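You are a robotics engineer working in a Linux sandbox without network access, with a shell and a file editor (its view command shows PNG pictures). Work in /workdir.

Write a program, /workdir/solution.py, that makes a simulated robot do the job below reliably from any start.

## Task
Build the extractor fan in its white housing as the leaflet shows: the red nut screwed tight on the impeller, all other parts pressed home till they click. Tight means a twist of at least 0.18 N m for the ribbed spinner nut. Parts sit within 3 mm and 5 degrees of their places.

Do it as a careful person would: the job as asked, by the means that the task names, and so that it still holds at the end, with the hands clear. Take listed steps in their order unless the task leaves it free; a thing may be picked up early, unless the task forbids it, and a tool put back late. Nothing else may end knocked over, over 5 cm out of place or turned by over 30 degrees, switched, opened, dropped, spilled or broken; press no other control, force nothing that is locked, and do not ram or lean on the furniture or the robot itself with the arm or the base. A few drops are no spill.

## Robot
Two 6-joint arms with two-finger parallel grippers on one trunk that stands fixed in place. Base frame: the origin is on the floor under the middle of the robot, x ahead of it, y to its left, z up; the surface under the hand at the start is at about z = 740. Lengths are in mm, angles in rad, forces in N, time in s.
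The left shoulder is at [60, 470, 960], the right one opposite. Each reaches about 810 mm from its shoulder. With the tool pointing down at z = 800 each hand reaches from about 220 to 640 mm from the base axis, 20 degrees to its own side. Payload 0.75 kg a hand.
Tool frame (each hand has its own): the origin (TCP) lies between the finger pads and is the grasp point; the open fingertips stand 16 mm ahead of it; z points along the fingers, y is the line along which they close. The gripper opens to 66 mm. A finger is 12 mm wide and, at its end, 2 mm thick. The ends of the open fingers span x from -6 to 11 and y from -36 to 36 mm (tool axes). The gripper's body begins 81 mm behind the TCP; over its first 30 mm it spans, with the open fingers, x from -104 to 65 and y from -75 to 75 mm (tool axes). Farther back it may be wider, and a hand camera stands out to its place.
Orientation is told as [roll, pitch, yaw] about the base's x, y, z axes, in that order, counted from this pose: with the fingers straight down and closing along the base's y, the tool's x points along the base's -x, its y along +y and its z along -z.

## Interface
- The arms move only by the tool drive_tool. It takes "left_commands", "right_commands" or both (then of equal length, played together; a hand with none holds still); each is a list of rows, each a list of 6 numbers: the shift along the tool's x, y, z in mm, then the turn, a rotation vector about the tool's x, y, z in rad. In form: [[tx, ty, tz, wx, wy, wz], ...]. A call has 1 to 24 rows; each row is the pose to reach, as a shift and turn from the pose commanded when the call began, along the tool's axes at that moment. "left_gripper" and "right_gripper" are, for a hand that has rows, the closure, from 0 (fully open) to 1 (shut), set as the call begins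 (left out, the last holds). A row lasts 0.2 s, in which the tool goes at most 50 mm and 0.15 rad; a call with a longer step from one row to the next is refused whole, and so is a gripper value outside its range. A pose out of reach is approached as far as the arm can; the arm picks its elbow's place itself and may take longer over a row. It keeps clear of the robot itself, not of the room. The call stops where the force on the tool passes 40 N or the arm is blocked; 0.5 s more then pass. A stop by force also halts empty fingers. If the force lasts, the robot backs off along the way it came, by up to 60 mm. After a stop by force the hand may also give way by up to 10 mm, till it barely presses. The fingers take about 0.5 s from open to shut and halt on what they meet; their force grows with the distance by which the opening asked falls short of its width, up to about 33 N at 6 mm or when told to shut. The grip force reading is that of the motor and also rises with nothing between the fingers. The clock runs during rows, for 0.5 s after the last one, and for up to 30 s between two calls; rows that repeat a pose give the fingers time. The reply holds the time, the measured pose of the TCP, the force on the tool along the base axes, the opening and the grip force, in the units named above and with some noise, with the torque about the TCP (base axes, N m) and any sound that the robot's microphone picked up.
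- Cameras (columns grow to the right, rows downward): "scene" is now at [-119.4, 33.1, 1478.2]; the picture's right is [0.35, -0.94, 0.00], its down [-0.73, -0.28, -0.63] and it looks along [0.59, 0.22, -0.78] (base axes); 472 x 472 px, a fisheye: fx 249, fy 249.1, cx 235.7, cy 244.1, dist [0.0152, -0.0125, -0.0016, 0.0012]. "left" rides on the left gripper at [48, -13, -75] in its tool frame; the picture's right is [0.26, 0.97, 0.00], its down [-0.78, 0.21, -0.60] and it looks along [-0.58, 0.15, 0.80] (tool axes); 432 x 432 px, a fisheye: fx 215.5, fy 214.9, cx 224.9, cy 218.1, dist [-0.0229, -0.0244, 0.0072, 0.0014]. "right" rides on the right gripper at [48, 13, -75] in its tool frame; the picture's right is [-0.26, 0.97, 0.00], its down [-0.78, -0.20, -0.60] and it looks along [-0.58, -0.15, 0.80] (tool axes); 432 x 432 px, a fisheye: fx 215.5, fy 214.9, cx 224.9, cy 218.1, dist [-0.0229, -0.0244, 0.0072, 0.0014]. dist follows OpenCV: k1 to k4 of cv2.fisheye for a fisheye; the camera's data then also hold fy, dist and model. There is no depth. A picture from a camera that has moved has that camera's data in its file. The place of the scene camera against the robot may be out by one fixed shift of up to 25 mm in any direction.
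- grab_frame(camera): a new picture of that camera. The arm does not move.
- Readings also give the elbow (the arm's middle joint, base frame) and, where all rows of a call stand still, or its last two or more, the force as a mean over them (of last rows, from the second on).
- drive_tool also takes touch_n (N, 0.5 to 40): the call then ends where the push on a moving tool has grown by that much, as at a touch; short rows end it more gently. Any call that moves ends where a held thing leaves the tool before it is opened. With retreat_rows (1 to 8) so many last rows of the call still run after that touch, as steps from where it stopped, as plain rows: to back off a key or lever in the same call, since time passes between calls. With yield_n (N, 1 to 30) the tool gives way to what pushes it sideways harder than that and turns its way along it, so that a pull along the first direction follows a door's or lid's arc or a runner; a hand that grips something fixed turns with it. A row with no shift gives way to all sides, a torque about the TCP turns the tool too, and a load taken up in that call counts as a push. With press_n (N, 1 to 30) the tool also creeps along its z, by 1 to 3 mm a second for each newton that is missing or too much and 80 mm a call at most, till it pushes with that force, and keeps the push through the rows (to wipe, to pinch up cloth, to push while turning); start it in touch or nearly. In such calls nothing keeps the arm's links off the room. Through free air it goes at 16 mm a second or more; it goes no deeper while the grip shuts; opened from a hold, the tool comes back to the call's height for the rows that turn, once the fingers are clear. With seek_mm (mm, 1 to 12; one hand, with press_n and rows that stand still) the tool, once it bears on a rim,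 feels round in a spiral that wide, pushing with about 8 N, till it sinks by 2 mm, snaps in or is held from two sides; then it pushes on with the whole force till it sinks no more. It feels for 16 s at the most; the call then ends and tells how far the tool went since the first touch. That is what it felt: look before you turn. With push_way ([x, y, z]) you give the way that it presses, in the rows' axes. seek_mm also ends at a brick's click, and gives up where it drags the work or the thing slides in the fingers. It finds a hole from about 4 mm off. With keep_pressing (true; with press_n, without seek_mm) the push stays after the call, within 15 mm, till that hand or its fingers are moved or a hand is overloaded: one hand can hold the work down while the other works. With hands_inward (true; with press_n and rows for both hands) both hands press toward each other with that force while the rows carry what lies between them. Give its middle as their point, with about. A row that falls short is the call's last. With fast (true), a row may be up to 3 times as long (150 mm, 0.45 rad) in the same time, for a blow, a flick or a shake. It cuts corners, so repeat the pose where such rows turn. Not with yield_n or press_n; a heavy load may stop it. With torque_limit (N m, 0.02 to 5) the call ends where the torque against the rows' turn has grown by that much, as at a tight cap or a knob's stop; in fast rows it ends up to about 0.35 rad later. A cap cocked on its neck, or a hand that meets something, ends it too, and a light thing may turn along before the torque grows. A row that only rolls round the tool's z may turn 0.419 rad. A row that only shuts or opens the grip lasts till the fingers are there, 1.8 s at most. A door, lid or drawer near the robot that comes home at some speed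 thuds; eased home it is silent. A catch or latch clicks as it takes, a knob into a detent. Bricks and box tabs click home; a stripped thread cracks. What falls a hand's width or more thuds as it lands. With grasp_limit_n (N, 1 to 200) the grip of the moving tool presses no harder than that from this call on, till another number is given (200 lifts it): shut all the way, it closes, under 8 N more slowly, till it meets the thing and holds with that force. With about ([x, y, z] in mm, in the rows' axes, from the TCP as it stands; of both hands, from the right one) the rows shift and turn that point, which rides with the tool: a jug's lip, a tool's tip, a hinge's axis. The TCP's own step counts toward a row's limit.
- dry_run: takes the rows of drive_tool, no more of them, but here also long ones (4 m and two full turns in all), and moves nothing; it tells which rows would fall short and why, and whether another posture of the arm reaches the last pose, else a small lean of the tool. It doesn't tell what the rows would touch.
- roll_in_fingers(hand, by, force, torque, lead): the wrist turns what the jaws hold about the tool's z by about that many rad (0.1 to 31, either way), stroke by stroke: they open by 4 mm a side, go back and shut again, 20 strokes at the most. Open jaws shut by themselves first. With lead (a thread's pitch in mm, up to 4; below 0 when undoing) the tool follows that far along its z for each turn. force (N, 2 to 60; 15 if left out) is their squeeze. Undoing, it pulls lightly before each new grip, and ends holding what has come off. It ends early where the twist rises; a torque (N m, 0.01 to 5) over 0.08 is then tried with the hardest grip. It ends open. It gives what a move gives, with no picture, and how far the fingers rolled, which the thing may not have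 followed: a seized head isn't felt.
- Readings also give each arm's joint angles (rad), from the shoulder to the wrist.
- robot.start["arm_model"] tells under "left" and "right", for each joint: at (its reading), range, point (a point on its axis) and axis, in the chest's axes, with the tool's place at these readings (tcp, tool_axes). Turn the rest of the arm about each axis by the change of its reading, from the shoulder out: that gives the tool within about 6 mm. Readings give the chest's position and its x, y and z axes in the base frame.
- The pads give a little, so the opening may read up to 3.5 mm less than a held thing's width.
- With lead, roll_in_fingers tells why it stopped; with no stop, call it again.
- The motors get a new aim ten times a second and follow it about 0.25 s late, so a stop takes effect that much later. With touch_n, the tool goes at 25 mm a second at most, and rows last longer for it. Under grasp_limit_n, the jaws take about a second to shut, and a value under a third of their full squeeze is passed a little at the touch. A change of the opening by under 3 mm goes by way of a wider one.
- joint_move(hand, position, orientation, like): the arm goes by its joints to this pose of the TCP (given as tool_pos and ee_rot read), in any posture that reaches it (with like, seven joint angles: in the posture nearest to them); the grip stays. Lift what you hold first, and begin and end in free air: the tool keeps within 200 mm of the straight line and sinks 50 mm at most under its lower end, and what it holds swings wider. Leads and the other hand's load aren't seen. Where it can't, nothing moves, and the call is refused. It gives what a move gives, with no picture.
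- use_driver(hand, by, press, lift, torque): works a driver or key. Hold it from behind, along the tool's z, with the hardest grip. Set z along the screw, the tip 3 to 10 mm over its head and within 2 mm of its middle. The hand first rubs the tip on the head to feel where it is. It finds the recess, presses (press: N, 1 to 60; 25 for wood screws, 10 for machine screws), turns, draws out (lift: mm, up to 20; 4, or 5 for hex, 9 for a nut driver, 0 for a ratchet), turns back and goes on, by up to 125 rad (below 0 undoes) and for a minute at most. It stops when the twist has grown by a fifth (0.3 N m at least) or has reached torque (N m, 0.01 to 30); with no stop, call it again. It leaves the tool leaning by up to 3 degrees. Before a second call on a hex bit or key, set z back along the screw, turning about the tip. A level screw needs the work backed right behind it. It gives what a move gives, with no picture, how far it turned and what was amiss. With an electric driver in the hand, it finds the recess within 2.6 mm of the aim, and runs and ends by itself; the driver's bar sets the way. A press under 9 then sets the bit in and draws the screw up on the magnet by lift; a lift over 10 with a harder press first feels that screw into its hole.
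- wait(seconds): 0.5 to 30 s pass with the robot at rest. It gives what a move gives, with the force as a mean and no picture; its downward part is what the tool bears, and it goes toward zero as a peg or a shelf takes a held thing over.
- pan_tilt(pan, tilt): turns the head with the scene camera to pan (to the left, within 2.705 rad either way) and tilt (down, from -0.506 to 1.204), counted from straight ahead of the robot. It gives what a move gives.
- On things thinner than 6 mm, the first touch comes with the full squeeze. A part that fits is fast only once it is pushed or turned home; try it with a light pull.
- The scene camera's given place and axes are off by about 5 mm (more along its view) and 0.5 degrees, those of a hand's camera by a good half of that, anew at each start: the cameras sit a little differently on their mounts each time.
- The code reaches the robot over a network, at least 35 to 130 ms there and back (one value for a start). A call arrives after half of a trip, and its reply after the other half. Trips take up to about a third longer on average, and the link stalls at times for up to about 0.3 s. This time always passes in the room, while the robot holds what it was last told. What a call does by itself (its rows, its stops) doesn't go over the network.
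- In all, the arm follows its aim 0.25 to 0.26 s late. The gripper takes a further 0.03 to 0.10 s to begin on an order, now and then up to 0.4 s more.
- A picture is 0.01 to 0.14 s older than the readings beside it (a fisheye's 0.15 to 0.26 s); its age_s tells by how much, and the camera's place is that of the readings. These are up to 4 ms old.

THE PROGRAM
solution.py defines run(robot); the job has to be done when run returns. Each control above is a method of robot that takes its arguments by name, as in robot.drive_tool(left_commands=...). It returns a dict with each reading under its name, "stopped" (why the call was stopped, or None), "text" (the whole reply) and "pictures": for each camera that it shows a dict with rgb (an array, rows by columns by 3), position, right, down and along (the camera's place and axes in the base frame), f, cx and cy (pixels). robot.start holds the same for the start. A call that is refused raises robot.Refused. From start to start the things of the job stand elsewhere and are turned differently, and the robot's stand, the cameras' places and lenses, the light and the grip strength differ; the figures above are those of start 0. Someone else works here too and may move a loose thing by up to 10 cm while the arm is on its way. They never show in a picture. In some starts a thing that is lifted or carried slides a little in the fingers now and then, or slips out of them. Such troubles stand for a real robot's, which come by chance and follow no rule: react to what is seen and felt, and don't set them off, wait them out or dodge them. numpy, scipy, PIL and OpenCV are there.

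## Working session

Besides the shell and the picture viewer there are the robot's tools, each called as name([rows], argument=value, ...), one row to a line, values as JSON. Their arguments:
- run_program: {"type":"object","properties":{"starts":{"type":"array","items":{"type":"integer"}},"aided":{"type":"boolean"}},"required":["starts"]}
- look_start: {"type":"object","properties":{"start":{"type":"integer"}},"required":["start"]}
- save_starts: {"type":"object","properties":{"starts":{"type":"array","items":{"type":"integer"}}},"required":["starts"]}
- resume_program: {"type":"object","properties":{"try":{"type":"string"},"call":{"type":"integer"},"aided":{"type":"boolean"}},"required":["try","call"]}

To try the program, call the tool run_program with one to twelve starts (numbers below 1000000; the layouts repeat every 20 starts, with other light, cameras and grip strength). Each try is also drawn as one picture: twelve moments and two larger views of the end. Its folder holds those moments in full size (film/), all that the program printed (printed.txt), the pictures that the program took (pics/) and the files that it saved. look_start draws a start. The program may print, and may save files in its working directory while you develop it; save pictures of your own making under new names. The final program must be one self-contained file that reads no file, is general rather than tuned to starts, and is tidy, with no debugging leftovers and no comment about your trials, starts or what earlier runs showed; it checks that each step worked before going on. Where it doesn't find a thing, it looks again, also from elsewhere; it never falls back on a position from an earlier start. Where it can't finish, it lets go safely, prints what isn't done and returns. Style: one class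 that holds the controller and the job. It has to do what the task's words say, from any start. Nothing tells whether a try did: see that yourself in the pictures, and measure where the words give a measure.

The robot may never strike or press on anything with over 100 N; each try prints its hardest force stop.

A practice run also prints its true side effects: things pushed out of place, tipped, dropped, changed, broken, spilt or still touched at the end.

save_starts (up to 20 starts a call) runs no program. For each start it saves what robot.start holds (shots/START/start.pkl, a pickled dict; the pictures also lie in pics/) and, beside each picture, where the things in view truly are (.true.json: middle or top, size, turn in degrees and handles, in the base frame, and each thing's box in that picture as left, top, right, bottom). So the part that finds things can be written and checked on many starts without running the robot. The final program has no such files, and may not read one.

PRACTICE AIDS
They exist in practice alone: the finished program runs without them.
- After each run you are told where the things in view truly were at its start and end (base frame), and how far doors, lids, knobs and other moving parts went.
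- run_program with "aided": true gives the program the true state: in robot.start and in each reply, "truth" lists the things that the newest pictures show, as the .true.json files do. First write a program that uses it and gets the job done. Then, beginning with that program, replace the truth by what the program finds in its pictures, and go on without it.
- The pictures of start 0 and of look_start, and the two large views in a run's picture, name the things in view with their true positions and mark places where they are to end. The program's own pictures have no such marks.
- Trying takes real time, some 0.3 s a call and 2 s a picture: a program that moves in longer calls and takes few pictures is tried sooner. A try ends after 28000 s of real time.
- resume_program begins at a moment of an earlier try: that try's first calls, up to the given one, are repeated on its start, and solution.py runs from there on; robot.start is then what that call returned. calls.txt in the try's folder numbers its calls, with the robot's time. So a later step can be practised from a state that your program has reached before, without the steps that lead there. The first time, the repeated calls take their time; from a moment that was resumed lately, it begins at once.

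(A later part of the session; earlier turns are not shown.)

View /workdir/v/a.png

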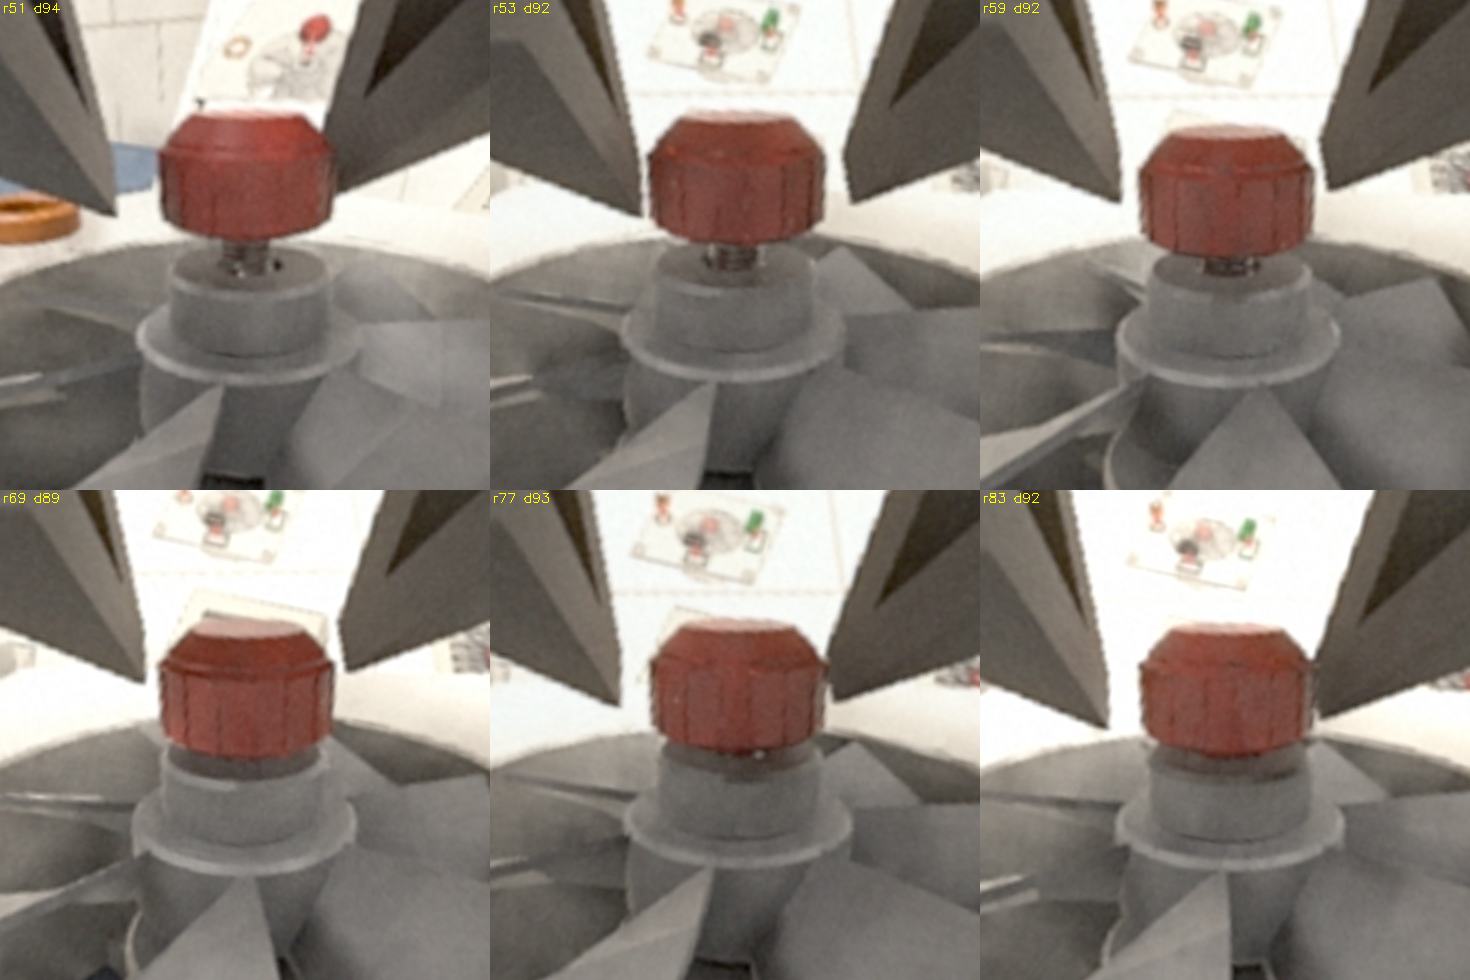

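```bash
cd /workdir && wc -l src/*.py dev/hooks.py && cat mk.sh && cat src/a_geometry.py src/b_vision.py
```

```text
  193 src/a_geometry.py
  275 src/b_vision.py
  207 src/c_models.py
  240 src/d_control.py
  205 src/e_seeing.py
  283 src/f_handling.py
   77 src/g_job.py
   58 src/h_slats.py
   62 src/i_build.py
   47 dev/hooks.py
 1647 total
#!/bin/bash
# mk.sh experiment [run checkpoint]
cd /workdir; cat src/[a-y]_*.py dev/hooks.py dev/$1.py > solution.py
if [ -n "$2" ]; then f=$(ls runs/$2*/ck_$3.pkl); echo "_RESUME='$(base64 -w0 $f)'" >> solution.py; python3 -c "import pickle;print('$f call',pickle.load(open('$f','rb'))[0])"; else echo "_RESUME=None" >> solution.py; fi
python3 -c "import ast;ast.parse(open('solution.py').read())"
"""Builds the extractor fan: motor, impeller, nut, three modules, cover, five slats.

Lengths are in mm, angles in rad unless a name says degrees; poses are 4 x 4 matrices in the base frame.
"""
import re
from contextlib import suppress
from functools import lru_cache
from itertools import product
from types import SimpleNamespace as Record

import cv2
import numpy as np
from scipy.spatial.transform import Rotation

# ---------------------------------------------------------------- geometry


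def rotation(vector):
    return cv2.Rodrigues(np.asarray(vector, float))[0]


def rot_x(angle):
    c, s = np.cos(angle), np.sin(angle)
    return np.array([[1, 0, 0], [0, c, -s], [0, s, c]])


def rot_y(angle):
    c, s = np.cos(angle), np.sin(angle)
    return np.array([[c, 0, s], [0, 1, 0], [-s, 0, c]])


def rot_z(angle):
    c, s = np.cos(angle), np.sin(angle)
    return np.array([[c, -s, 0], [s, c, 0], [0, 0, 1]])


def pose(axes=None, place=(0, 0, 0)):
    T = np.eye(4)
    if axes is not None:
        T[:3, :3] = axes
    T[:3, 3] = place
    return T


def shift(x=0., y=0., z=0.):
    return pose(None, (x, y, z))


def inverse(T):
    return pose(T[:3, :3].T, -T[:3, :3].T @ T[:3, 3])


def apply(T, points):
    return np.asarray(points, float) @ T[:3, :3].T + T[:3, 3]


def from_twist(twist):
    return pose(rotation(twist[3:]), twist[:3])


def to_twist(T):
    return np.r_[T[:3, 3], Rotation.from_matrix(T[:3, :3]).as_rotvec()]


def turned(T, axes, point):
    """Pose T after the rotation `axes` (base frame) about `point`."""
    return pose(axes, point - axes @ point) @ T


def tipped(T, sway, pitch, height=0.):
    """Pose T with its top tipped toward its -x and its -y end dipped (degrees), about a point at `height` in it."""
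    return T @ shift(z=height) @ pose(rot_x(np.radians(pitch)) @ rot_y(-np.radians(sway))) @ shift(z=-height)


def between(A, B, part):
    turn = to_twist(inverse(A) @ B)[3:]
    return pose(A[:3, :3] @ rotation(turn * part), A[:3, 3] + (B[:3, 3] - A[:3, 3]) * part)


def yaw_of(T):
    return np.arctan2(T[1, 0] - T[0, 1], T[0, 0] + T[1, 1])


def tilt_of(T):
    return np.arccos(np.clip(T[2, 2], -1, 1))


def wrap(angle, period=2 * np.pi):
    return (angle + period / 2) % period - period / 2


def norm(vectors):
    return np.linalg.norm(vectors, axis=-1)


def unit(vectors):
    return vectors / np.maximum(norm(vectors), 1e-12)[..., None]


# ---------------------------------------------------------------- the arms

HANDS = ('left', 'right')
OTHER = {'left': 'right', 'right': 'left'}
SIDE = {'left': 1, 'right': -1}
SHOULDER = {'left': np.array([60., 470, 960]), 'right': np.array([60., -470, 960])}
UPPER_ARM, FOREARM, HAND = np.array([59.55, 0, 300]), 300., 199.74
LOWEST = np.array([-3., -1.8, .25, -3., -1.8, -3.])
HIGHEST = np.array([3., 1.2217, 3.05, 3., 2.19, 3.])
STIFFNESS = np.array([43., 265, 227, 78, 37, 10.4])                  # N m per rad
SAG = np.radians([0, .03, 0, -.2, .1, 0])                            # unread yield per N m of weight
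DOWN = np.diag([-1., 1, -1])
FLANGE = rot_y(np.pi / 2)
MOUNT = {'left': pose(rotation([-.5442, -.4187, 1.2644]), [48.2, -12.8, -74.4]),
         'right': pose(rotation([-.4484, -.5826, 1.7598]), [48.2, 12.6, -75.9])}
OPENING = 66.
TIP = np.array([10., 0, 15.5])                                       # lowest corner of a leaning finger


def leaning(heading, lean, sway=0.):
    """Tool axes (degrees): fingers lean toward `heading`, close across it, and sway about it."""
    heading, lean, sway = np.radians([heading, lean, sway])
    return rot_z(heading) @ rot_x(sway) @ rot_y(-lean) @ DOWN


def chain(hand, q):
    """Tool pose, joint axes and points on them, for waist, shoulder, elbow and three wrist angles."""
    waist = rot_z(q[0])
    upper = waist @ rot_y(q[1])
    fore = upper @ rot_y(q[2] - np.pi / 2)
    rolled = fore @ rot_x(q[3])
    bent = rolled @ rot_y(q[4])
    elbow = SHOULDER[hand] + upper @ UPPER_ARM
    wrist = elbow + FOREARM * fore[:, 0]
    axes = np.array([waist[:, 2], waist[:, 1], waist[:, 1], fore[:, 0], rolled[:, 1], bent[:, 0]])
    points = np.array([SHOULDER[hand]] * 2 + [elbow] + [wrist] * 3)
    return pose(bent @ rot_x(q[5]) @ FLANGE, wrist + HAND * bent[:, 0]), axes, points


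def forward(hand, q):
    return chain(hand, q)[0]


def jacobian(hand, q):
    T, axes, points = chain(hand, q)
    return np.vstack([np.cross(axes, T[:3, 3] - points).T, axes.T])


def solve(hand, T, near=None, spare=1e-6):
    """Joint angles for a tool pose, elbow up, the wrist as `near` has it and `spare` mm or more short of full reach."""
    wrist = T[:3, 3] - HAND * T[:3, 2] - SHOULDER[hand]
    upper = norm(UPPER_ARM)
    span = np.clip(norm(wrist), 20, upper + FOREARM - spare)
    rise = np.arctan2(wrist[2], np.hypot(wrist[0], wrist[1]))
    at_shoulder = np.arccos((upper ** 2 + span ** 2 - FOREARM ** 2) / (2 * upper * span))
    at_wrist = np.arccos((FOREARM ** 2 + span ** 2 - upper ** 2) / (2 * FOREARM * span))
    waist = np.arctan2(wrist[1], wrist[0])
    shoulder = np.arctan2(UPPER_ARM[2], UPPER_ARM[0]) - rise - at_shoulder
    M = (rot_z(waist) @ rot_y(at_wrist - rise)).T @ T[:3, :3] @ FLANGE.T
    q = np.array([waist, shoulder, np.pi / 2 - rise + at_wrist - shoulder,
                  np.arctan2(M[1, 0], -M[2, 0]), np.arccos(np.clip(M[0, 0], -1, 1)), np.arctan2(M[0, 1], M[0, 2])])
    if near is None:
        return q
    options = [near + wrap(option - near) for option in (q, q * [1, 1, 1, 1, -1, 1] + [0, 0, 0, np.pi, 0, np.pi])]
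    return min(options, key=lambda option: norm(option - near))


def weight_torque(hand, q):
    """What the arm's own weight puts on each joint, in N m."""
    T, axes, points = chain(hand, q)
    masses = ((1., points[1] + .65 * (points[2] - points[1]), 2), (.9, points[2] + .55 * (points[3] - points[2]), 3),
              (.85, apply(T, [-15, 0, -110]), 6))
    torque = np.zeros(6)
    for mass, centre, joints in masses:
        torque[:joints] += (np.cross(centre - points, [0, 0, -9.81e-3 * mass]) * axes).sum(1)[:joints]
    return torque


def slack(hand, q):
    """Middle and half width of the band in which friction lets a joint's aim lie off its angle."""
    load = weight_torque(hand, q) / STIFFNESS
    return (-load * [0, .56, .5, .6, 0, 0] - [0, .004, 0, 0, 0, 0],
            abs(load) * [0, .56, 0, 0, 0, 0] + [.003, .002, .006, .004, .006, .002])


def heading_of(tool):
    """The way, in degrees, across which the fingers close."""
    return np.degrees(np.arctan2(-tool[0, 1], tool[1, 1]))


def bearing(hand, place):
    """The way, in degrees, from a shoulder to a place."""
    return np.degrees(np.arctan2(*(place[:3] - SHOULDER[hand])[1::-1]))

# ---------------------------------------------------------------- pictures and outlines


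def make_picture(data):
    axes = np.array([data['right'], data['down'], data['along']], float).T
    left, _, right = np.linalg.svd(axes)
    told = pose(left @ right, data['position'])
    return Record(rgb=np.asarray(data['rgb'], np.float32), focal=np.array([data['f'], data.get('fy', data['f'])]),
                  centre=np.array([data['cx'], data['cy']]), dist=np.array(data['dist']), told=told, pose=told,
                  blockers=[], classes=None)


def to_pixels(picture, seen):
    """Fisheye projection of points given in the camera's frame."""
    off_axis = np.maximum(np.hypot(seen[..., 0], seen[..., 1]), 1e-9)
    angle = np.arctan2(off_axis, seen[..., 2])
    radius = angle * np.polyval(np.r_[picture.dist[::-1], 1], angle ** 2)
    return picture.centre + picture.focal * (radius / off_axis)[..., None] * seen[..., :2]


def project(picture, points):
    return to_pixels(picture, apply(inverse(picture.pose), points))


def rays(picture, pixels):
    flat = (np.asarray(pixels, float) - picture.centre) / picture.focal
    radius = angle = norm(flat)
    for _ in range(8):
        angle = radius / np.polyval(np.r_[picture.dist[::-1], 1], angle ** 2)
    seen = np.concatenate([unit(flat) * np.sin(angle)[..., None], np.cos(angle)[..., None]], -1)
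    return seen @ picture.pose[:3, :3].T


def on_level(picture, pixels, height):
    way, eye = rays(picture, pixels), picture.pose[:3, 3]
    return eye + way * ((height - eye[2]) / np.minimum(way[..., 2], -1e-3))[..., None]


def sample(image, pixels):
    pixels = pixels.astype(np.float32)
    return cv2.remap(image, pixels[..., 0], pixels[..., 1], cv2.INTER_LINEAR)


def in_frame(picture, pixels, border=4):
    size = np.array(picture.rgb.shape[1::-1])
    inside = (pixels > border).all(-1) & (pixels < size - 1 - border).all(-1)
    return inside & (norm((pixels - picture.centre) / picture.focal) < 1. - border / picture.focal[0])


def circle(radius, centre=(0, 0), corners=32):
    angles = np.arange(corners) * 2 * np.pi / corners
    return radius * np.c_[np.cos(angles), np.sin(angles)] + centre


def rectangle(half_x, half_y, centre=(0, 0)):
    return np.array([[1., -1], [1, 1], [-1, 1], [-1, -1]]) * [half_x, half_y] + centre


def solid(*levels):
    """A convex body from stacked (height, polygon) levels, with its faces and edges."""
    corner = np.array([np.c_[polygon, np.full(len(polygon), height)] for height, polygon in levels], float)
    following = np.roll(corner, -1, 1)
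    sides = unit(np.cross(following[1:] - corner[:-1], corner[1:] - following[:-1]))
    up = np.tile([0., 0, 1], (1, corner.shape[1], 1))
    normal = np.concatenate([-up, sides, up])
    offset = (normal * np.concatenate([corner[:1], corner[:-1], corner[-1:]])).sum(2)
    face = np.arange(offset.size).reshape(offset.shape)
    return Record(normal=normal.reshape(-1, 3), offset=offset.ravel(), corners=corner.reshape(-1, 3),
                  start=np.concatenate([corner, corner[:-1]]).reshape(-1, 3),
                  end=np.concatenate([following, corner[1:]]).reshape(-1, 3),
                  face_a=np.r_[face[:-1].ravel(), face[1:-1].ravel()],
                  face_b=np.r_[face[1:].ravel(), np.roll(face[1:-1], 1, 1).ravel()])


def prism(polygon, bottom, top):
    return solid((bottom, polygon), (top, polygon))


def turned_body(*profile):
    return solid(*[(height, circle(radius)) for height, radius in profile])


def silhouette(body, eye):
    """Starts, ends and outward directions of the edges that bound a convex body as seen from `eye`."""
    facing = body.normal @ eye > body.offset
    rim = facing[body.face_a] != facing[body.face_b]
    return body.start[rim], body.end[rim], body.normal[body.face_a[rim]] + body.normal[body.face_b[rim]]


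def loop(polygon, height):
    """A level polygon as edges, in the form of `silhouette`."""
    start = np.c_[polygon, np.full(len(polygon), height)]
    end = np.roll(start, -1, 0)
    return start, end, np.cross(end - start, [0, 0, 1])


def hidden(body, eye, points, margin=0.):
    """Which points a convex body, grown by `margin`, hides from `eye`."""
    a = body.normal @ eye - body.offset - margin
    b = points @ body.normal.T - body.offset - margin
    crossing = a / np.where(a == b, 1e-9, a - b)
    enter = np.where((a > 0) & (b <= 0), crossing, 0).max(1)
    leave = np.where((a <= 0) & (b > 0), crossing, 1).min(1)
    return (enter < leave) & ~((a > 0) & (b > 0)).any(1)


def unblocked(picture, points, blockers=()):
    free = np.ones(len(points), bool)
    for body, T, margin in list(picture.blockers) + list(blockers):
        back = inverse(T)
        free &= ~hidden(body, apply(back, picture.pose[:3, 3]), apply(back, points), margin)
    return free


def edge_points(picture, model, T, blockers=(), spacing=3.):
    """Points along the edges of a model at pose T that the picture should show.

    A model's `edges(eye)` lists (starts, ends, outward directions, colour); the colour is a weighting of red, green
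    and blue that falls across the edge going outward, or zero for any change. Its `bodies` hide edges behind them.
    """
    eye = apply(inverse(T), picture.pose[:3, 3])
    found = []
    for start, end, outward, colour in model.edges(eye):
        length = norm(project(picture, apply(T, start)) - project(picture, apply(T, end)))
        run = np.r_[0, np.cumsum(np.minimum(length, 400))]
        at = np.arange(spacing / 2, run[-1], spacing)
        i = np.searchsorted(run, at) - 1
        part = (at - run[i]) / (run[i + 1] - run[i])
        found.append((start[i] + (end - start)[i] * part[:, None], (end - start)[i], outward[i],
                      np.tile(colour, (len(i), 1))))
    points, along, outward, colour = (np.concatenate(column) for column in zip(*found))
    pixels = project(picture, apply(T, points))
    own = [(body, T, -.3) for body in model.bodies]
    keep = in_frame(picture, pixels) & unblocked(picture, apply(T, points), own + list(blockers))
    points, pixels = points[keep], pixels[keep]
    tangent = unit(project(picture, apply(T, points + .01 * unit(along[keep]))) - pixels)
    normal = tangent[:, ::-1] * [1, -1]
    away = project(picture, apply(T, points + .01 * unit(outward[keep]))) - pixels
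    normal *= np.sign((normal * away).sum(1))[:, None]
    return Record(points=points, pixels=pixels, normal=normal, colour=colour[keep].astype(np.float32))


def match_edges(picture, edges, reach):
    """Looks across each edge point for the best step; adds where it lies and how much it counts."""
    steps = np.arange(-reach - 1, reach + 1.01, .5)
    line = edges.pixels[:, None] + steps[None, :, None] * edges.normal[:, None]
    aside = (edges.normal[:, ::-1] * [1, -1])[:, None]
    profile = sum(sample(picture.rgb, line + k * aside) for k in (-1, 0, 1)) / 3
    change, steps = profile[:, :-2] - profile[:, 2:], steps[1:-1]
    fall = np.where(edges.colour.any(1)[:, None], (change * edges.colour[:, None]).sum(2), norm(change) / 1.7)
    best = np.argmax((fall * np.exp(-.5 * (steps / reach) ** 2))[:, 1:-1], 1) + 1
    before, peak, after = (fall[np.arange(len(fall)), best + k] for k in (-1, 0, 1))
    offset = steps[best] + .5 * np.clip(.5 * (before - after) / np.minimum(before - 2 * peak + after, -1e-6), -1, 1)
    edges.found = edges.pixels + offset[:, None] * edges.normal
    edges.weight = np.clip(peak / 20, 0, 1) * (peak > 4) * (peak >= np.maximum(before, after))
    return edges


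def edge_error(picture, edges, T):
    return ((edges.found - project(picture, apply(T, edges.points))) * edges.normal).sum(1)


def fit(pictures, model, T, spread, reaches=(6, 4, 2.5, 2), blockers=(), prior=None):
    """Refines a model's pose on its edges in one or more pictures.

    `spread` is how far the pose may stray from `prior` along and about the model's own axes. Returns the pose, the
    information that the pictures hold on it, and the share and number of edge points that agree.
    """
    prior = T if prior is None else prior
    hold = np.diag(1 / np.maximum(spread, 1e-6) ** 2)
    nudges = [from_twist(twist) for twist in np.eye(6) * 1e-4]
    result = Record(pose=T, information=np.zeros((6, 6)), share=0., count=0)
    for reach in reaches:
        views = [(picture, edge_points(picture, model, T, blockers)) for picture in pictures]
        views = [(picture, match_edges(picture, edges, reach)) for picture, edges in views if len(edges.points)]
        if not views:
            return result
        weight = np.concatenate([edges.weight for _, edges in views])
        for _ in range(3):
            error, *nudged = (np.concatenate([edge_error(picture, edges, T @ nudge) for picture, edges in views])
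                              for nudge in [np.eye(4)] + nudges)
            slope = (error - np.array(nudged)).T / 1e-4
            trust = weight / (1 + (error / (reach / 4)) ** 2)
            information = slope.T @ (slope * trust[:, None])
            pull = slope.T @ (trust * error) - hold @ to_twist(inverse(prior) @ T)
            T = T @ from_twist(np.linalg.solve(information + hold, pull))
    agree = (abs(error) < 1.2) & (weight > 0)
    return Record(pose=T, information=information, share=agree.mean(), count=agree.sum())


def slide_into_place(picture, model, T, reach, turns=(0,), scales=(1,), blockers=()):
    """Where the model's outline best fits the picture when slid, turned and scaled: its edge points and pixels."""
    edges = edge_points(picture, model, T, blockers, spacing=4)
    if len(edges.points) < 10:
        return edges, None
    blur = cv2.GaussianBlur(picture.rgb, (0, 0), 2.)
    across, down = cv2.Sobel(blur, -1, 1, 0) / 8, cv2.Sobel(blur, -1, 0, 1) / 8
    steps = np.arange(-reach, reach + 1, 2)
    slides = np.stack(np.meshgrid(steps, steps), -1).reshape(-1, 2)
    middle, best, best_score = edges.pixels.mean(0), None, -np.inf
    for turn in turns:
        for scale in scales:
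            pixels = (edges.pixels - middle) @ rot_z(turn)[:2, :2].T * scale + middle
            tried = pixels[:, None] + slides
            rise = sum((sample(slope, tried) * edges.colour[:, None]).sum(2) * edges.normal[:, k:k + 1]
                       for k, slope in enumerate((across, down)))
            score = np.clip(-rise, -4, 10).sum(0)
            if score.max() > best_score:
                best, best_score = pixels + slides[score.argmax()], score.max()
    return edges, best


def pose_from_pixels(picture, points, pixels, T, spread):
    """The pose near T that puts model points on these pixels."""
    prior, hold = T, np.diag(1 / np.maximum(spread, 1e-6) ** 2)
    for _ in range(5):
        now = project(picture, apply(T, points))
        slope = np.stack([(project(picture, apply(T @ from_twist(twist), points)) - now).ravel() / 1e-4
                          for twist in np.eye(6) * 1e-4], 1)
        pull = slope.T @ (pixels - now).ravel() - hold @ to_twist(inverse(prior) @ T)
        T = T @ from_twist(np.linalg.solve(slope.T @ slope + hold, pull))
    return T


def ramp(values, start, end):
    return np.clip((values - start) / (end - start), 0, 1)


def colour_classes(picture, table_height):
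    """How much each pixel looks like each kind of surface, judged against the table's own colour; NaN if unseen."""
    rows, columns = picture.rgb.shape[:2]
    pixels = np.stack(np.meshgrid(np.arange(0, columns, 3), np.arange(0, rows, 3)), -1).reshape(-1, 2)
    places = on_level(picture, pixels, table_height + 10)
    seen = in_frame(picture, pixels) & (rays(picture, pixels)[:, 2] < -.1) & unblocked(picture, places)
    tone = np.log(cv2.GaussianBlur(picture.rgb, (0, 0), .7) + 6)
    table = tone[pixels[:, 1], pixels[:, 0]][seen & (norm(places[:, :2] - [550, 0]) < 520)]
    blueness = table[:, 2] - table[:, 0]
    tone = tone - np.median(table[blueness > np.percentile(blueness, 85) - .12], 0)
    warm, green, light = tone @ np.float32([1, 0, -1]), tone @ np.float32([-1, 2, -1]), tone.mean(2)
    plain = ramp(abs(green), .35, .2)
    neutral = ramp(warm, .1, .22) * ramp(warm, .7, .5) * plain
    classes = {'table': ramp(warm, .22, .1) * plain * ramp(light, -1.1, -.8), 'dark': ramp(light, -.45, -.9) * plain,
               'grey': neutral * ramp(light, -1.1, -.8), 'white': neutral * ramp(light, .1, .3),
               'warm': ramp(warm, .45, .75) * ramp(green, -.45, -.25), 'green': ramp(green, .25, .7),
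               'red': ramp(warm, .45, .75) * ramp(green, -.25, -.5)}
    seen = np.kron(seen.reshape(-1, len(range(0, columns, 3))), np.ones((3, 3)))[:rows, :columns]
    return {name: np.where(seen, image, np.nan).astype(np.float32) for name, image in classes.items()}


def likeness(picture, marks, places, axes):
    """For each place, how well the picture shows the colours of a model's marks there; NaN where it can't tell."""
    score = np.ones(len(places))
    for name, points in marks:
        pixels = project(picture, places[:, None] + points @ axes.T).astype(np.float32)
        values = cv2.remap(picture.classes[name], pixels[..., 0], pixels[..., 1], cv2.INTER_NEAREST,
                           borderValue=np.nan)
        known = np.isfinite(values).sum(1)
        score *= np.where(known > .4 * len(points), np.nansum(values, 1) / np.maximum(known, 1), np.nan)
    return score


def search(pictures, model, places, yaws, count=3):
    """The likeliest upright poses of a model among these places and yaws, each with its score."""
    scores = np.array([[likeness(picture, model.marks, places, rot_z(yaw)) for picture in pictures] for yaw in yaws])
    scores = np.nansum(scores, 1) / np.maximum(np.isfinite(scores).sum(1), 1)
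    found = []
    for _ in range(count):
        turn, at = np.unravel_index(scores.argmax(), scores.shape)
        near = norm(places - places[at]) < 12
        weight = ramp(scores[turn], .85 * scores[turn, at], scores[turn, at] + 1e-6) * near + 1e-9 * near
        found.append((scores[turn, at], pose(rot_z(yaws[turn]), weight @ places / weight.sum())))
        scores[:, norm(places - places[at]) < 25] = 0
    return found
```

```bash
cd /workdir && cat src/c_models.py src/d_control.py
```

```text
# ---------------------------------------------------------------- the things

TABLE = 740.
PLATE = 65.                                                          # top of the housing above the table
ANY, BRIGHT, DARK = np.zeros(3), np.full(3, 1 / 3), np.full(3, -1 / 3)
WHITE_ON_BLUE, DARK_ON_WHITE, WARM = np.array([1, 0, -.3]), np.array([0, 0, -1.]), np.array([.8, 0, -.8])
RED, GREEN = np.array([.8, -.4, -.4]), np.array([-.5, 1, -.5])
NOTCHES = np.arange(-2, 3) * 28.                                     # where the slats stand in their stand
SLOTS = np.arange(2, -3, -1) * 19.                                   # and where in the cover
SLATS = tuple(f'{order} slat' for order in ('first', 'second', 'third', 'fourth', 'fifth'))


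def finger_bodies(width):
    shape = ((-90, -26, 24, 0, 28), (-45, -30, 30, 0, 27), (16.5, -3, 10, 0, 2.5))
    return [solid(*[(z, rectangle((x1 - x0) / 2, (y1 - y0) / 2, ((x0 + x1) / 2, side * (width + y0 + y1) / 2)))
                    for z, x0, x1, y0, y1 in shape]) for side in (1, -1)]


HAND_BODIES = [prism(rectangle(28, 76), -135, -78), prism(rectangle(22, 38, (44, 0)), -100, -71),
               prism(rectangle(40, 36, (-65, 0)), -135, -81), prism(rectangle(32, 40), -240, -135)]


def skin(bodies, spacing=10.):
    """Points along the edges of some bodies."""
    return np.unique(np.concatenate([np.linspace(start, end, int(norm(end - start) / spacing) + 2)
                                     for body in bodies for start, end in zip(body.start, body.end)]).round(1), axis=0)


@lru_cache(None)
def hand_skin(width):
    return np.concatenate([skin(finger_bodies(width), 5.), skin(HAND_BODIES)])


def distance(body, T, points):
    """The least distance from points to a convex body at pose T; a little short beside its edges."""
    local = apply(inverse(T), points)
    low, high = body.corners.min(0), body.corners.max(0)
    boxed = np.maximum(low - local, local - high).max(1)
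    near = boxed < max(boxed.min(), 0) + 25
    return np.maximum((local[near] @ body.normal.T - body.offset).max(1), boxed[near]).min()


def clearance(points, obstacles):
    """How far points stay from the obstacles and the table, to which they may come a little nearer."""
    return min([points[:, 2].min() - TABLE + 6] + [distance(body, T, points) for body, T in obstacles])


def ring(radius, height, corners=10):
    return np.c_[circle(radius, corners=corners), np.full(corners, height)]


def grid(xs, ys, height):
    return np.array([[x, y, height] for x in xs for y in ys], float)


def frame(half_x, half_y, height):
    """Corners and middles of the sides of a level rectangle."""
    return np.delete(grid((-half_x, 0, half_x), (-half_y, 0, half_y), height), 4, 0)


def turns(count, period):
    return [pose(rot_z(period * k / count)) for k in range(count)]


def plain_model(body, colour, marks, period, knobs=(), knob_colour=ANY):
    """A convex part of one colour, with `knobs` on it; `period` is the turn after which it looks the same, 0 if round."""
    def edges(eye):
        return [(*silhouette(body, eye), colour)] + [(*silhouette(knob, eye), knob_colour) for knob in knobs]
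    return Record(edges=edges, bodies=[body, *knobs], hull=body, marks=marks, period=period,
                  starts=turns(12, period) if period else [np.eye(4)])


def block(half_x, half_y, height):
    """A box with a bevel round its foot."""
    outline = rectangle(half_x, half_y)
    return solid((0, rectangle(half_x - 1.4, half_y - 1.4)), (1.4, outline), (height, outline))


def housing_model():
    sockets = [prism(circle(12.2, (0, 72.2)), 0, 6.7), prism(rectangle(23.45, 11.4, (0, -72.2)), 0, 6.7),
               prism(rectangle(12.3, 17.35, (-72.1, 0)), 0, 6.9)]
    plate = prism(rectangle(93.1, 93.1), -2.8, 0)

    def edges(eye):
        return ([(*silhouette(socket, eye), DARK_ON_WHITE) for socket in sockets]
                + [(*silhouette(plate, eye), WHITE_ON_BLUE), (*loop(circle(50.4, corners=72), 0), DARK)])
    posts = [prism(rectangle(8, 8, centre), 0, 13) for centre in rectangle(82, 82)]
    return Record(edges=edges, bodies=sockets, hull=prism(rectangle(93.1, 93.1), -PLATE, 0), posts=posts)


def motor_model():
    can = turned_body((0, 21), (29, 21), (30, 20))
    boss = turned_body((30, 9), (36.3, 9), (37, 8.3))
    shaft = turned_body((37, 4), (71, 4), (72, 3))

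    def edges(eye):
        band = [(*loop(circle(21.1), height)[:2], np.tile([0, 0, way], (32, 1)), DARK_ON_WHITE)
                for height, way in ((14.9, -1), (22.7, 1))]
        return band + [(*silhouette(can, eye), ANY), (*silhouette(boss, eye), DARK), (*silhouette(shaft, eye), ANY)]
    return Record(edges=edges, bodies=[can, boss, shaft], hull=turned_body((0, 21), (30, 21), (72, 4)), period=0,
                  starts=[np.eye(4)],
                  marks=[('grey', ring(15, 30)), ('dark', ring(7, 34)), ('table', ring(38, 20))])


def impeller_model():
    hub, neck = turned_body((0, 18), (15.5, 18)), turned_body((15.5, 13.6), (25.3, 13.6), (26, 12.9))
    strip = rectangle(14.7, .5, (32.8, 0))
    blades = [solid(*[(height, strip @ rot_z(angle + lag)[:2, :2].T) for height, lag in ((2.8, -.63), (15.6, 0))])
              for angle in np.arange(7) * 2 * np.pi / 7]

    def edges(eye):
        return ([(*silhouette(body, eye), ANY) for body in blades + [neck]]
                + [(*loop(circle(17.8), 15.3), ANY), (*loop(circle(4.3), 26), DARK)])
    return Record(edges=edges, bodies=blades + [hub, neck], hull=turned_body((0, 48), (16, 48), (26, 14)),
                  period=2 * np.pi / 7, starts=turns(4, 2 * np.pi / 7),
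                  marks=[('grey', ring(10, 26)), ('grey', ring(32, 9, 16)), ('table', ring(58, 8))])


def cover_model():
    shell = prism(rectangle(93.1, 93.1), 0, 42)
    teeth = [prism(rectangle(6.5, 3.8, (x, y)), 28, 42) for x in SLOTS[1:] + 9.5 for y in (-60.5, 60.5)]

    def edges(eye):
        start, end, outward = loop(rectangle(56.7, 56.8), 42)
        near = ((start - eye) * outward).sum(1) < 0
        gaps = [loop(rectangle(3, 3.3, (x, y)), 42) for x in SLOTS for y in (-60.5, 60.5)]
        return [(*silhouette(shell, eye), WHITE_ON_BLUE), (start[near], end[near], -outward[near], BRIGHT),
                (*(np.concatenate([gap[k][::2] for gap in gaps]) for k in range(3)), DARK)]
    return Record(edges=edges, bodies=[], hull=shell, period=np.pi, teeth=teeth, starts=turns(2, np.pi),
                  marks=[('white', np.r_[frame(66, 70, 42), frame(84, 84, 42)]), ('table', frame(116, 116, 30)),
                         ('table', frame(20, 20, 42))])


def slat_model():
    body = solid(*[(height, rectangle(2.5 - bevel, 63.5 - bevel)) for height, bevel in ((0, 1), (1, 0), (19, 0), (20, 1))])

    def edges(eye):
        outline = silhouette(body, eye)
        ends = [column[abs(outline[0] - outline[1])[:, 1] < 2] for column in outline]
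        return [(*outline, ANY), (*ends, ANY), (*ends, ANY)]
    return Record(edges=edges, bodies=[body], hull=prism(rectangle(2.5, 63.5), 0, 20), period=np.pi)


@lru_cache(None)
def stand_model(notches):
    """The stand with slats in the given notches."""
    base = prism(rectangle(70, 50), 0, 10)
    cuts = np.r_[-70, (NOTCHES[:, None] + [-3.3, 3.3]).ravel(), 70].reshape(-1, 2)
    blocks = [prism(rectangle((end - start) / 2, 5, ((start + end) / 2, y)), 10, 17)
              for start, end in cuts for y in (-45, 45)]
    slats = [prism(rectangle(2.5, 63.5, (NOTCHES[k], 0)), 10, 29.5) for k in notches]

    def edges(eye):
        return ([(*silhouette(base, eye), WARM)] + [(*silhouette(block, eye), ANY) for block in blocks]
                + [(*loop(rectangle(2.4, 63.4, (NOTCHES[k], 0)), 29.5), BRIGHT) for k in notches])
    return Record(edges=edges, bodies=slats + blocks, hull=prism(rectangle(70, 64), 0, 30), period=np.pi,
                  starts=[shift(x) for x in (0, -28, -14, 14, 28)],
                  marks=[('warm', grid((-66, -42, -14, 14, 42, 66), (-42, 0, 42), 12)),
                         ('table', np.r_[grid((-84, 84), (-40, 0, 40), 12), grid((-42, -14, 14, 42), (-66, 66), 12)])])


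HOUSING = housing_model()
MODELS = {
    'motor': motor_model(),
    'impeller': impeller_model(),
    'nut': plain_model(turned_body((0, 13.3), (10, 13.3), (16, 7.6)), RED,
                       [('red', ring(8, 11)), ('table', ring(26, 9))], 0),
    'capacitor': plain_model(turned_body((0, 9), (23.7, 9), (25, 8)), WARM,
                             [('warm', np.r_[ring(4, 4, 4), ring(4, 11, 4)]), ('table', ring(24, 13))], 0),
    'timer': plain_model(block(20, 8, 23), GREEN,
                         [('green', grid((-16, -9, 9, 16), (-4, 4), 20)), ('table', frame(32, 20, 15))], np.pi,
                         [prism(circle(4.45, corners=16), 23, 25.2)], -GREEN),
    'switch': plain_model(block(8.9, 14, 22), DARK,
                          [('dark', grid((-5, 5), (-10, 0, 10), 12)), ('table', frame(21, 26, 12))], np.pi,
                          [prism(circle(2.45, (0, y), 12), 22, 24) for y in (-8, 8)], WARM),
    'cover': cover_model(),
    'stand': stand_model((0, 1, 2, 3, 4)),
    **dict.fromkeys(SLATS, slat_model())}


def convincing(name, found):
    """Whether a fit shows a thing. Grey blades have faint edges; long straight edges also match when far out."""
    needed = {'impeller': .25, 'cover': .46, 'stand': .52, **dict.fromkeys(SLATS, .42)}.get(name, .33)
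    return found.share > needed and found.count > 10


def job(hand, across, corner, leans, seat, hover, rim, limit, button):
    """How a part is handled.

    It is `across` wide between the jaws, which take it at one of `leans` with the fingers' lowest corner at `corner`
    (ahead, left, above its foot). It is measured `hover` above its `seat` on the housing, first meets that `rim` above
    it, is pushed with up to `limit` N while held, and after that is pressed at its `button`.
    """
    return Record(hand=hand, across=across, corner=np.array(corner, float), leans=leans, seat=seat, hover=hover,
                  rim=rim, limit=limit, button=button, play=16 if across > 6 else 10)


JOBS = {
    'motor': job('left', 8, (3, 0, 48), (42, 46), (0, 0, -55), 62, 13, 13, (0, 0, 72)),
    'impeller': job('left', 27.2, (3, 0, 18), (42, 46), (0, 0, -17), 50, 35, 5, None),
    'nut': job('right', 26.6, (3, 0, 2.5), (50,), (0, 0, 9), 22, 8, 0, (0, 0, 16)),
    'capacitor': job('left', 18, (3, 0, 12), (42, 35, 48, 54), (0, 72.2, 0), 20, 7, 13, (0, 0, 25)),
    'timer': job('right', 16, (3, 0, 12), (42, 35, 46, 30, 50, 25, 54, 58, 62), (0, -72.2, 0), 20, 7, 13, (-10, 0, 23)),
    'switch': job('right', 28, (2, 0, 11.5), (42, 35, 46, 30, 50, 25, 54, 58, 62), (-72.1, 0, 0), 20, 7, 13, (0, 0, 22)),
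    'cover': job('right', 36.4, (3, -74.9, 30), (40, 35, 45, 30, 25, 50, 55), (0, 0, 0), 30, 13, 8, (0, -74.9, 42)),
    **{name: job('left', 5, (0, 0, 10), (62, 58, 52, 46, 38, 30, 22), (x, 0, 29), 26, 13, 4, (0, 0, 20))
       for name, x in zip(SLATS, SLOTS)}}

class Setback(Exception):
    """A step went wrong in a way that a fresh attempt may mend."""


class FanBuilder:
    """Calibrates and drives the two soft arms, finds the parts and puts the fan together."""

    def __init__(self, robot):
        self.robot = robot
        self.catches = 0
        self.setbacks = 0
        self.cracked = False
        self.stop = ''
        self.arms = {hand: Record(offset=np.zeros(6), mount=MOUNT[hand], trim=np.zeros((2, 6)), q=None, aim=None,
                                  part=None, held=None, gripped=0., unsure=True) for hand in HANDS}
        self.housing = shift(575, 0, TABLE + PLATE)
        self.sightings = []
        self.places = {}
        self.stock = (0, 1, 2, 3, 4)
        self.seated = []
        self.done = []
        self.take_reading(robot.start)
        for arm in self.arms.values():
            arm.aim = arm.q.copy()

    # ------------------------------------------------------------ readings and true poses

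    def call(self, control, **arguments):
        """Uses one of the robot's controls, and notes where the arms are and how many catches were heard to take."""
        reply = getattr(self.robot, control)(**arguments)
        for line in reply['text'].splitlines():
            if line.startswith('heard'):
                self.catches += len(re.findall('snap|click', line)) - line.count('pop')
                self.cracked |= 'crack' in line
        if control != 'grab_frame':
            self.take_reading(reply)
        return reply

    def take_reading(self, reply):
        self.reply = reply
        for hand, arm in self.arms.items():
            axes = Rotation.from_euler('xyz', reply[hand + '_ee_rot']).as_matrix() @ DOWN
            coarse = np.delete(reply[hand + '_joint angles'], 2) * [-SIDE[hand], 1, 1, -SIDE[hand], 1, -SIDE[hand]]
            arm.q = solve(hand, pose(axes, reply[hand + '_tool_pos']), coarse)
            arm.width = reply[hand + '_grip_width']

    def true_angles(self, hand, q, offset=None):
        return q + (self.arms[hand].offset if offset is None else offset) + SAG * weight_torque(hand, q)

    def tool(self, hand):
        """Where the tool truly is."""
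        return forward(hand, self.true_angles(hand, self.arms[hand].q))

    def motor_angles(self, hand, T, near=None):
        """The readings at which the tool truly has pose T, or comes nearest to it with the elbow still bent."""
        true = solve(hand, T, near)
        q = true - self.arms[hand].offset - SAG * weight_torque(hand, true)
        return q if q[2] > .41 else solve(hand, forward(hand, q), q, spare=3.5)

    def reachable(self, hand, T, bend=.25, elbow=.45):
        """Whether a pose lies well within the joints' ranges, with elbow and wrist far enough from straight."""
        q, spare = self.motor_angles(hand, T), np.array([.07, .015, .07, .07, .07, .07])
        return bool((q > LOWEST + spare).all() and (q < HIGHEST - spare).all()
                    and q[2] > elbow and q[4] > bend and abs(q[3]) < 2.4)

    def obstacles(self, ignore=()):
        """The convex bodies on the table, each with its pose."""
        found = [(MODELS[name].hull, T) for name, T in self.places.items() if name not in ignore]
        if 'housing' not in ignore:
            found += [(body, self.housing) for body in [HOUSING.hull] + HOUSING.posts + HOUSING.bodies]
        return found

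    def hand_bodies(self, hand):
        tool = self.tool(hand)
        return [(body, tool) for body in finger_bodies(self.arms[hand].width) + HAND_BODIES]

    def hand_and_load(self, hand):
        arm = self.arms[hand]
        return self.hand_bodies(hand) + ([(MODELS[arm.part].hull, self.tool(hand) @ arm.held)] if arm.part else [])

    def room(self, T, width, obstacles):
        """How far a hand at pose T stays from the table and from the obstacles."""
        return clearance(apply(T, hand_skin(round(width))), obstacles)

    # ------------------------------------------------------------ moving

    def send(self, hand, aims, width=None, **options):
        """Plays a list of joint aims, one a row, splitting steps that are too long. Tells whether all were played."""
        arm = self.arms[hand]
        path, waiting = [arm.aim], [np.clip(aim, LOWEST, HIGHEST) for aim in aims[::-1]]
        while waiting:
            step = to_twist(inverse(forward(hand, path[-1])) @ forward(hand, waiting[-1]))
            if norm(step[:3]) > 47 or norm(step[3:]) > .14:
                waiting.append((path[-1] + waiting[-1]) / 2)
            else:
                path.append(waiting.pop())
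        if width is not None:
            options[hand + '_gripper'] = float(np.clip(1 - width / OPENING, 0, 1))
        for first in range(1, len(path), 24):
            back, part = inverse(forward(hand, arm.aim)), path[first:first + 24]
            options[hand + '_commands'] = [to_twist(back @ forward(hand, aim)).tolist() for aim in part]
            stopped = self.stop = self.call('drive_tool', **options)['stopped'] or ''
            arm.aim = arm.q.copy() if stopped else part[-1]
            arm.unsure |= bool(stopped)
            if arm.part and width is None and arm.width < arm.gripped / 2:
                name, arm.part = arm.part, None
                self.places[name] = pose(None, [*(self.tool(hand) @ arm.held)[:2, 3], TABLE])
                raise Setback(f'the {name} slipped out of the fingers')
            if stopped:
                return False
        return True

    def reset_aim(self, hand):
        """Gives the present aim again in absolute terms, since rows only ever add to it."""
        arm = self.arms[hand]
        T = forward(hand, arm.aim)
        with suppress(self.robot.Refused):
            self.call('joint_move', hand=hand, position=T[:3, 3].tolist(),
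                      orientation=Rotation.from_matrix(T[:3, :3] @ DOWN).as_euler('xyz').tolist())
            arm.unsure = False

    def follow(self, hand, path, width=None, force=None, rest=1, **options):
        """Takes the joints along a path, leading each by what its friction needs.

        With `force` the hand also bears down by so many N on what it touches.
        """
        arm = self.arms[hand]
        start, last, aims = arm.q, arm.q, []
        for q in path:
            way = np.sign(q - last) * (abs(q - last) > 2e-4)
            middle, half = slack(hand, q)
            aims.append(q + middle + arm.trim[0] + way * (half + arm.trim[1]))
            if force:
                aims[-1] -= 1e-3 * force * jacobian(hand, q)[2] / STIFFNESS
            last = np.where(way != 0, q, last)
        done = self.send(hand, aims + aims[-1:] * rest, width, **options)
        if done and force is None:
            miss = np.clip(last - arm.q, -.01, .01) * abs(way) + .003 * way * (abs(arm.q - start) < 3e-4)
            arm.trim = np.clip(arm.trim + .12 * miss * [np.ones(6), way], -.012, .012)
        return done

    def move(self, hand, goal, speed=20., **options):
        """Straight to a true pose, at `speed` mm a row."""
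        start, q = self.tool(hand), self.arms[hand].q
        gap = to_twist(inverse(start) @ goal)
        rows = int(max(norm(gap[:3]) / speed, norm(gap[3:]) / (speed * .004))) + 1
        path = []
        for k in range(rows):
            q = self.motor_angles(hand, between(start, goal, (k + 1) / rows), q)
            path.append(q)
        return self.follow(hand, path, **options)

    def correction(self, hand, goal, point, within):
        """How far `point` (tool frame) is from where the goal has it, and a change of few joints that mends it."""
        now = self.tool(hand)
        miss = np.r_[apply(goal, point) - apply(now, point), to_twist(goal @ inverse(now))[3:]] / within
        slope = jacobian(hand, self.arms[hand].q)
        slope[:3] += np.cross(slope[3:].T, now[:3, :3] @ point).T
        slope /= within[:, None]
        free = np.ones(6, bool)
        for _ in range(6):
            change = np.zeros(6)
            change[free] = np.linalg.solve(slope[:, free].T @ slope[:, free] + 300 * np.eye(free.sum()),
                                           slope[:, free].T @ miss)
            effect = np.where(free, abs(change) * norm(slope.T), np.inf)
            if effect.min() > .5 or free.sum() == 1:
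                break
            free[effect.argmin()] = False
        return miss, change * free

    def settle(self, hand, goal, across=.6, along=1.5, turn=.012, point=TIP, tries=8):
        """Creeps till `point` (tool frame) is where the goal has it, within so much across and along the vertical."""
        within = np.array([across, across, along, turn, turn, turn])
        for left in range(tries, -1, -1):
            miss, change = self.correction(hand, goal, point, within)
            if abs(miss).max() < 1 or not left or not self.follow(hand, [self.arms[hand].q + change]):
                break
        self.note('settled', hand, tries - left, miss * within * [1, 1, 1, 57, 57, 57])
        return abs(miss).max() < 1

    def way(self, hand, start, goal, speed):
        """A path by the joints between two true poses, never lower than the straight way."""
        first, last = self.motor_angles(hand, start, self.arms[hand].q), self.motor_angles(hand, goal)
        gap = to_twist(inverse(start) @ goal)
        rows = int(max(norm(gap[:3]) / speed, max(norm(gap[3:]), abs(last - first).max()) / (speed * .0035))) + 1
        path = []
        for part in np.linspace(0, 1, rows + 1):
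            q = first + (last - first) * part
            T = forward(hand, self.true_angles(hand, q))
            sunk = start[2, 3] + (goal[2, 3] - start[2, 3]) * part - T[2, 3]
            path.append(self.motor_angles(hand, shift(z=sunk) @ T, q) if sunk > .5 else q)
        return path

    def go(self, hand, goal, width=None, speed=35., first=True):
        """Up, across and down to a true pose, as low as keeps the hand and its load clear of everything.

        A hand that goes `first` has the other one, if that is empty, make way.
        """
        arm, other, start = self.arms[hand], OTHER[hand], self.tool(hand)
        points = hand_skin(round(max(arm.width, width or 0)))
        if arm.part:
            points = np.r_[points, apply(arm.held, skin([MODELS[arm.part].hull]))]
        first = first and not self.arms[other].part
        obstacles = self.obstacles() + ([] if first else self.hand_and_load(other))
        options = []
        for level in max(start[2, 3], goal[2, 3]) + np.r_[-abs((goal - start)[2, 3]):160:15]:
            ends = [shift(z=max(level - T[2, 3], 0)) @ T for T in (start, goal)]
            path = [forward(hand, self.true_angles(hand, q)) for q in self.way(hand, *ends, 25.)]
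            options.append((min(clearance(apply(T, points), obstacles) for T in path), ends, path))
            if options[-1][0] > (19 if arm.part else 14):
                break
        room, ends, path = max(options, key=lambda option: option[0] - .02 * option[1][0][2, 3])
        if first and any(distance(body, at, apply(T, points)) < 16 for body, at in self.hand_bodies(other)
                         for T in path + [goal, shift(z=-20) @ goal]):
            self.rest(other)
        self.note('go', hand, room, ends[1][2, 3] - goal[2, 3], goal)
        free = ends[0][2, 3] == start[2, 3] or self.move(hand, ends[0], rest=0)
        free = free and self.follow(hand, self.way(hand, self.tool(hand), ends[1], speed), width)
        if free and arm.unsure:
            self.reset_aim(hand)
        if not (free and (ends[1][2, 3] == goal[2, 3] or self.move(hand, goal))):
            raise Setback(f'the {hand} arm was stopped on its way')

    def lift(self, hand, height, speed=20.):
        return self.move(hand, shift(z=height) @ self.tool(hand), speed)

    def rest(self, hand):
        """Takes a hand out of the way, to its own side."""
        goal = pose(leaning(-20 * SIDE[hand], 10), [400, 330 * SIDE[hand], 980])
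        if norm((goal - self.tool(hand))[:3, 3]) > 20:
            self.go(hand, goal, None if self.arms[hand].part else OPENING, first=False)

    def set_jaws(self, hand, width, rows=3, **options):
        return self.send(hand, [self.arms[hand].aim] * rows, width, **options)

    def bear(self, hand, force=0., **options):
        """Stays in place and bears down with `force`; with none, all load is off the hand."""
        return self.follow(hand, [self.arms[hand].q], force=force, **options)
```

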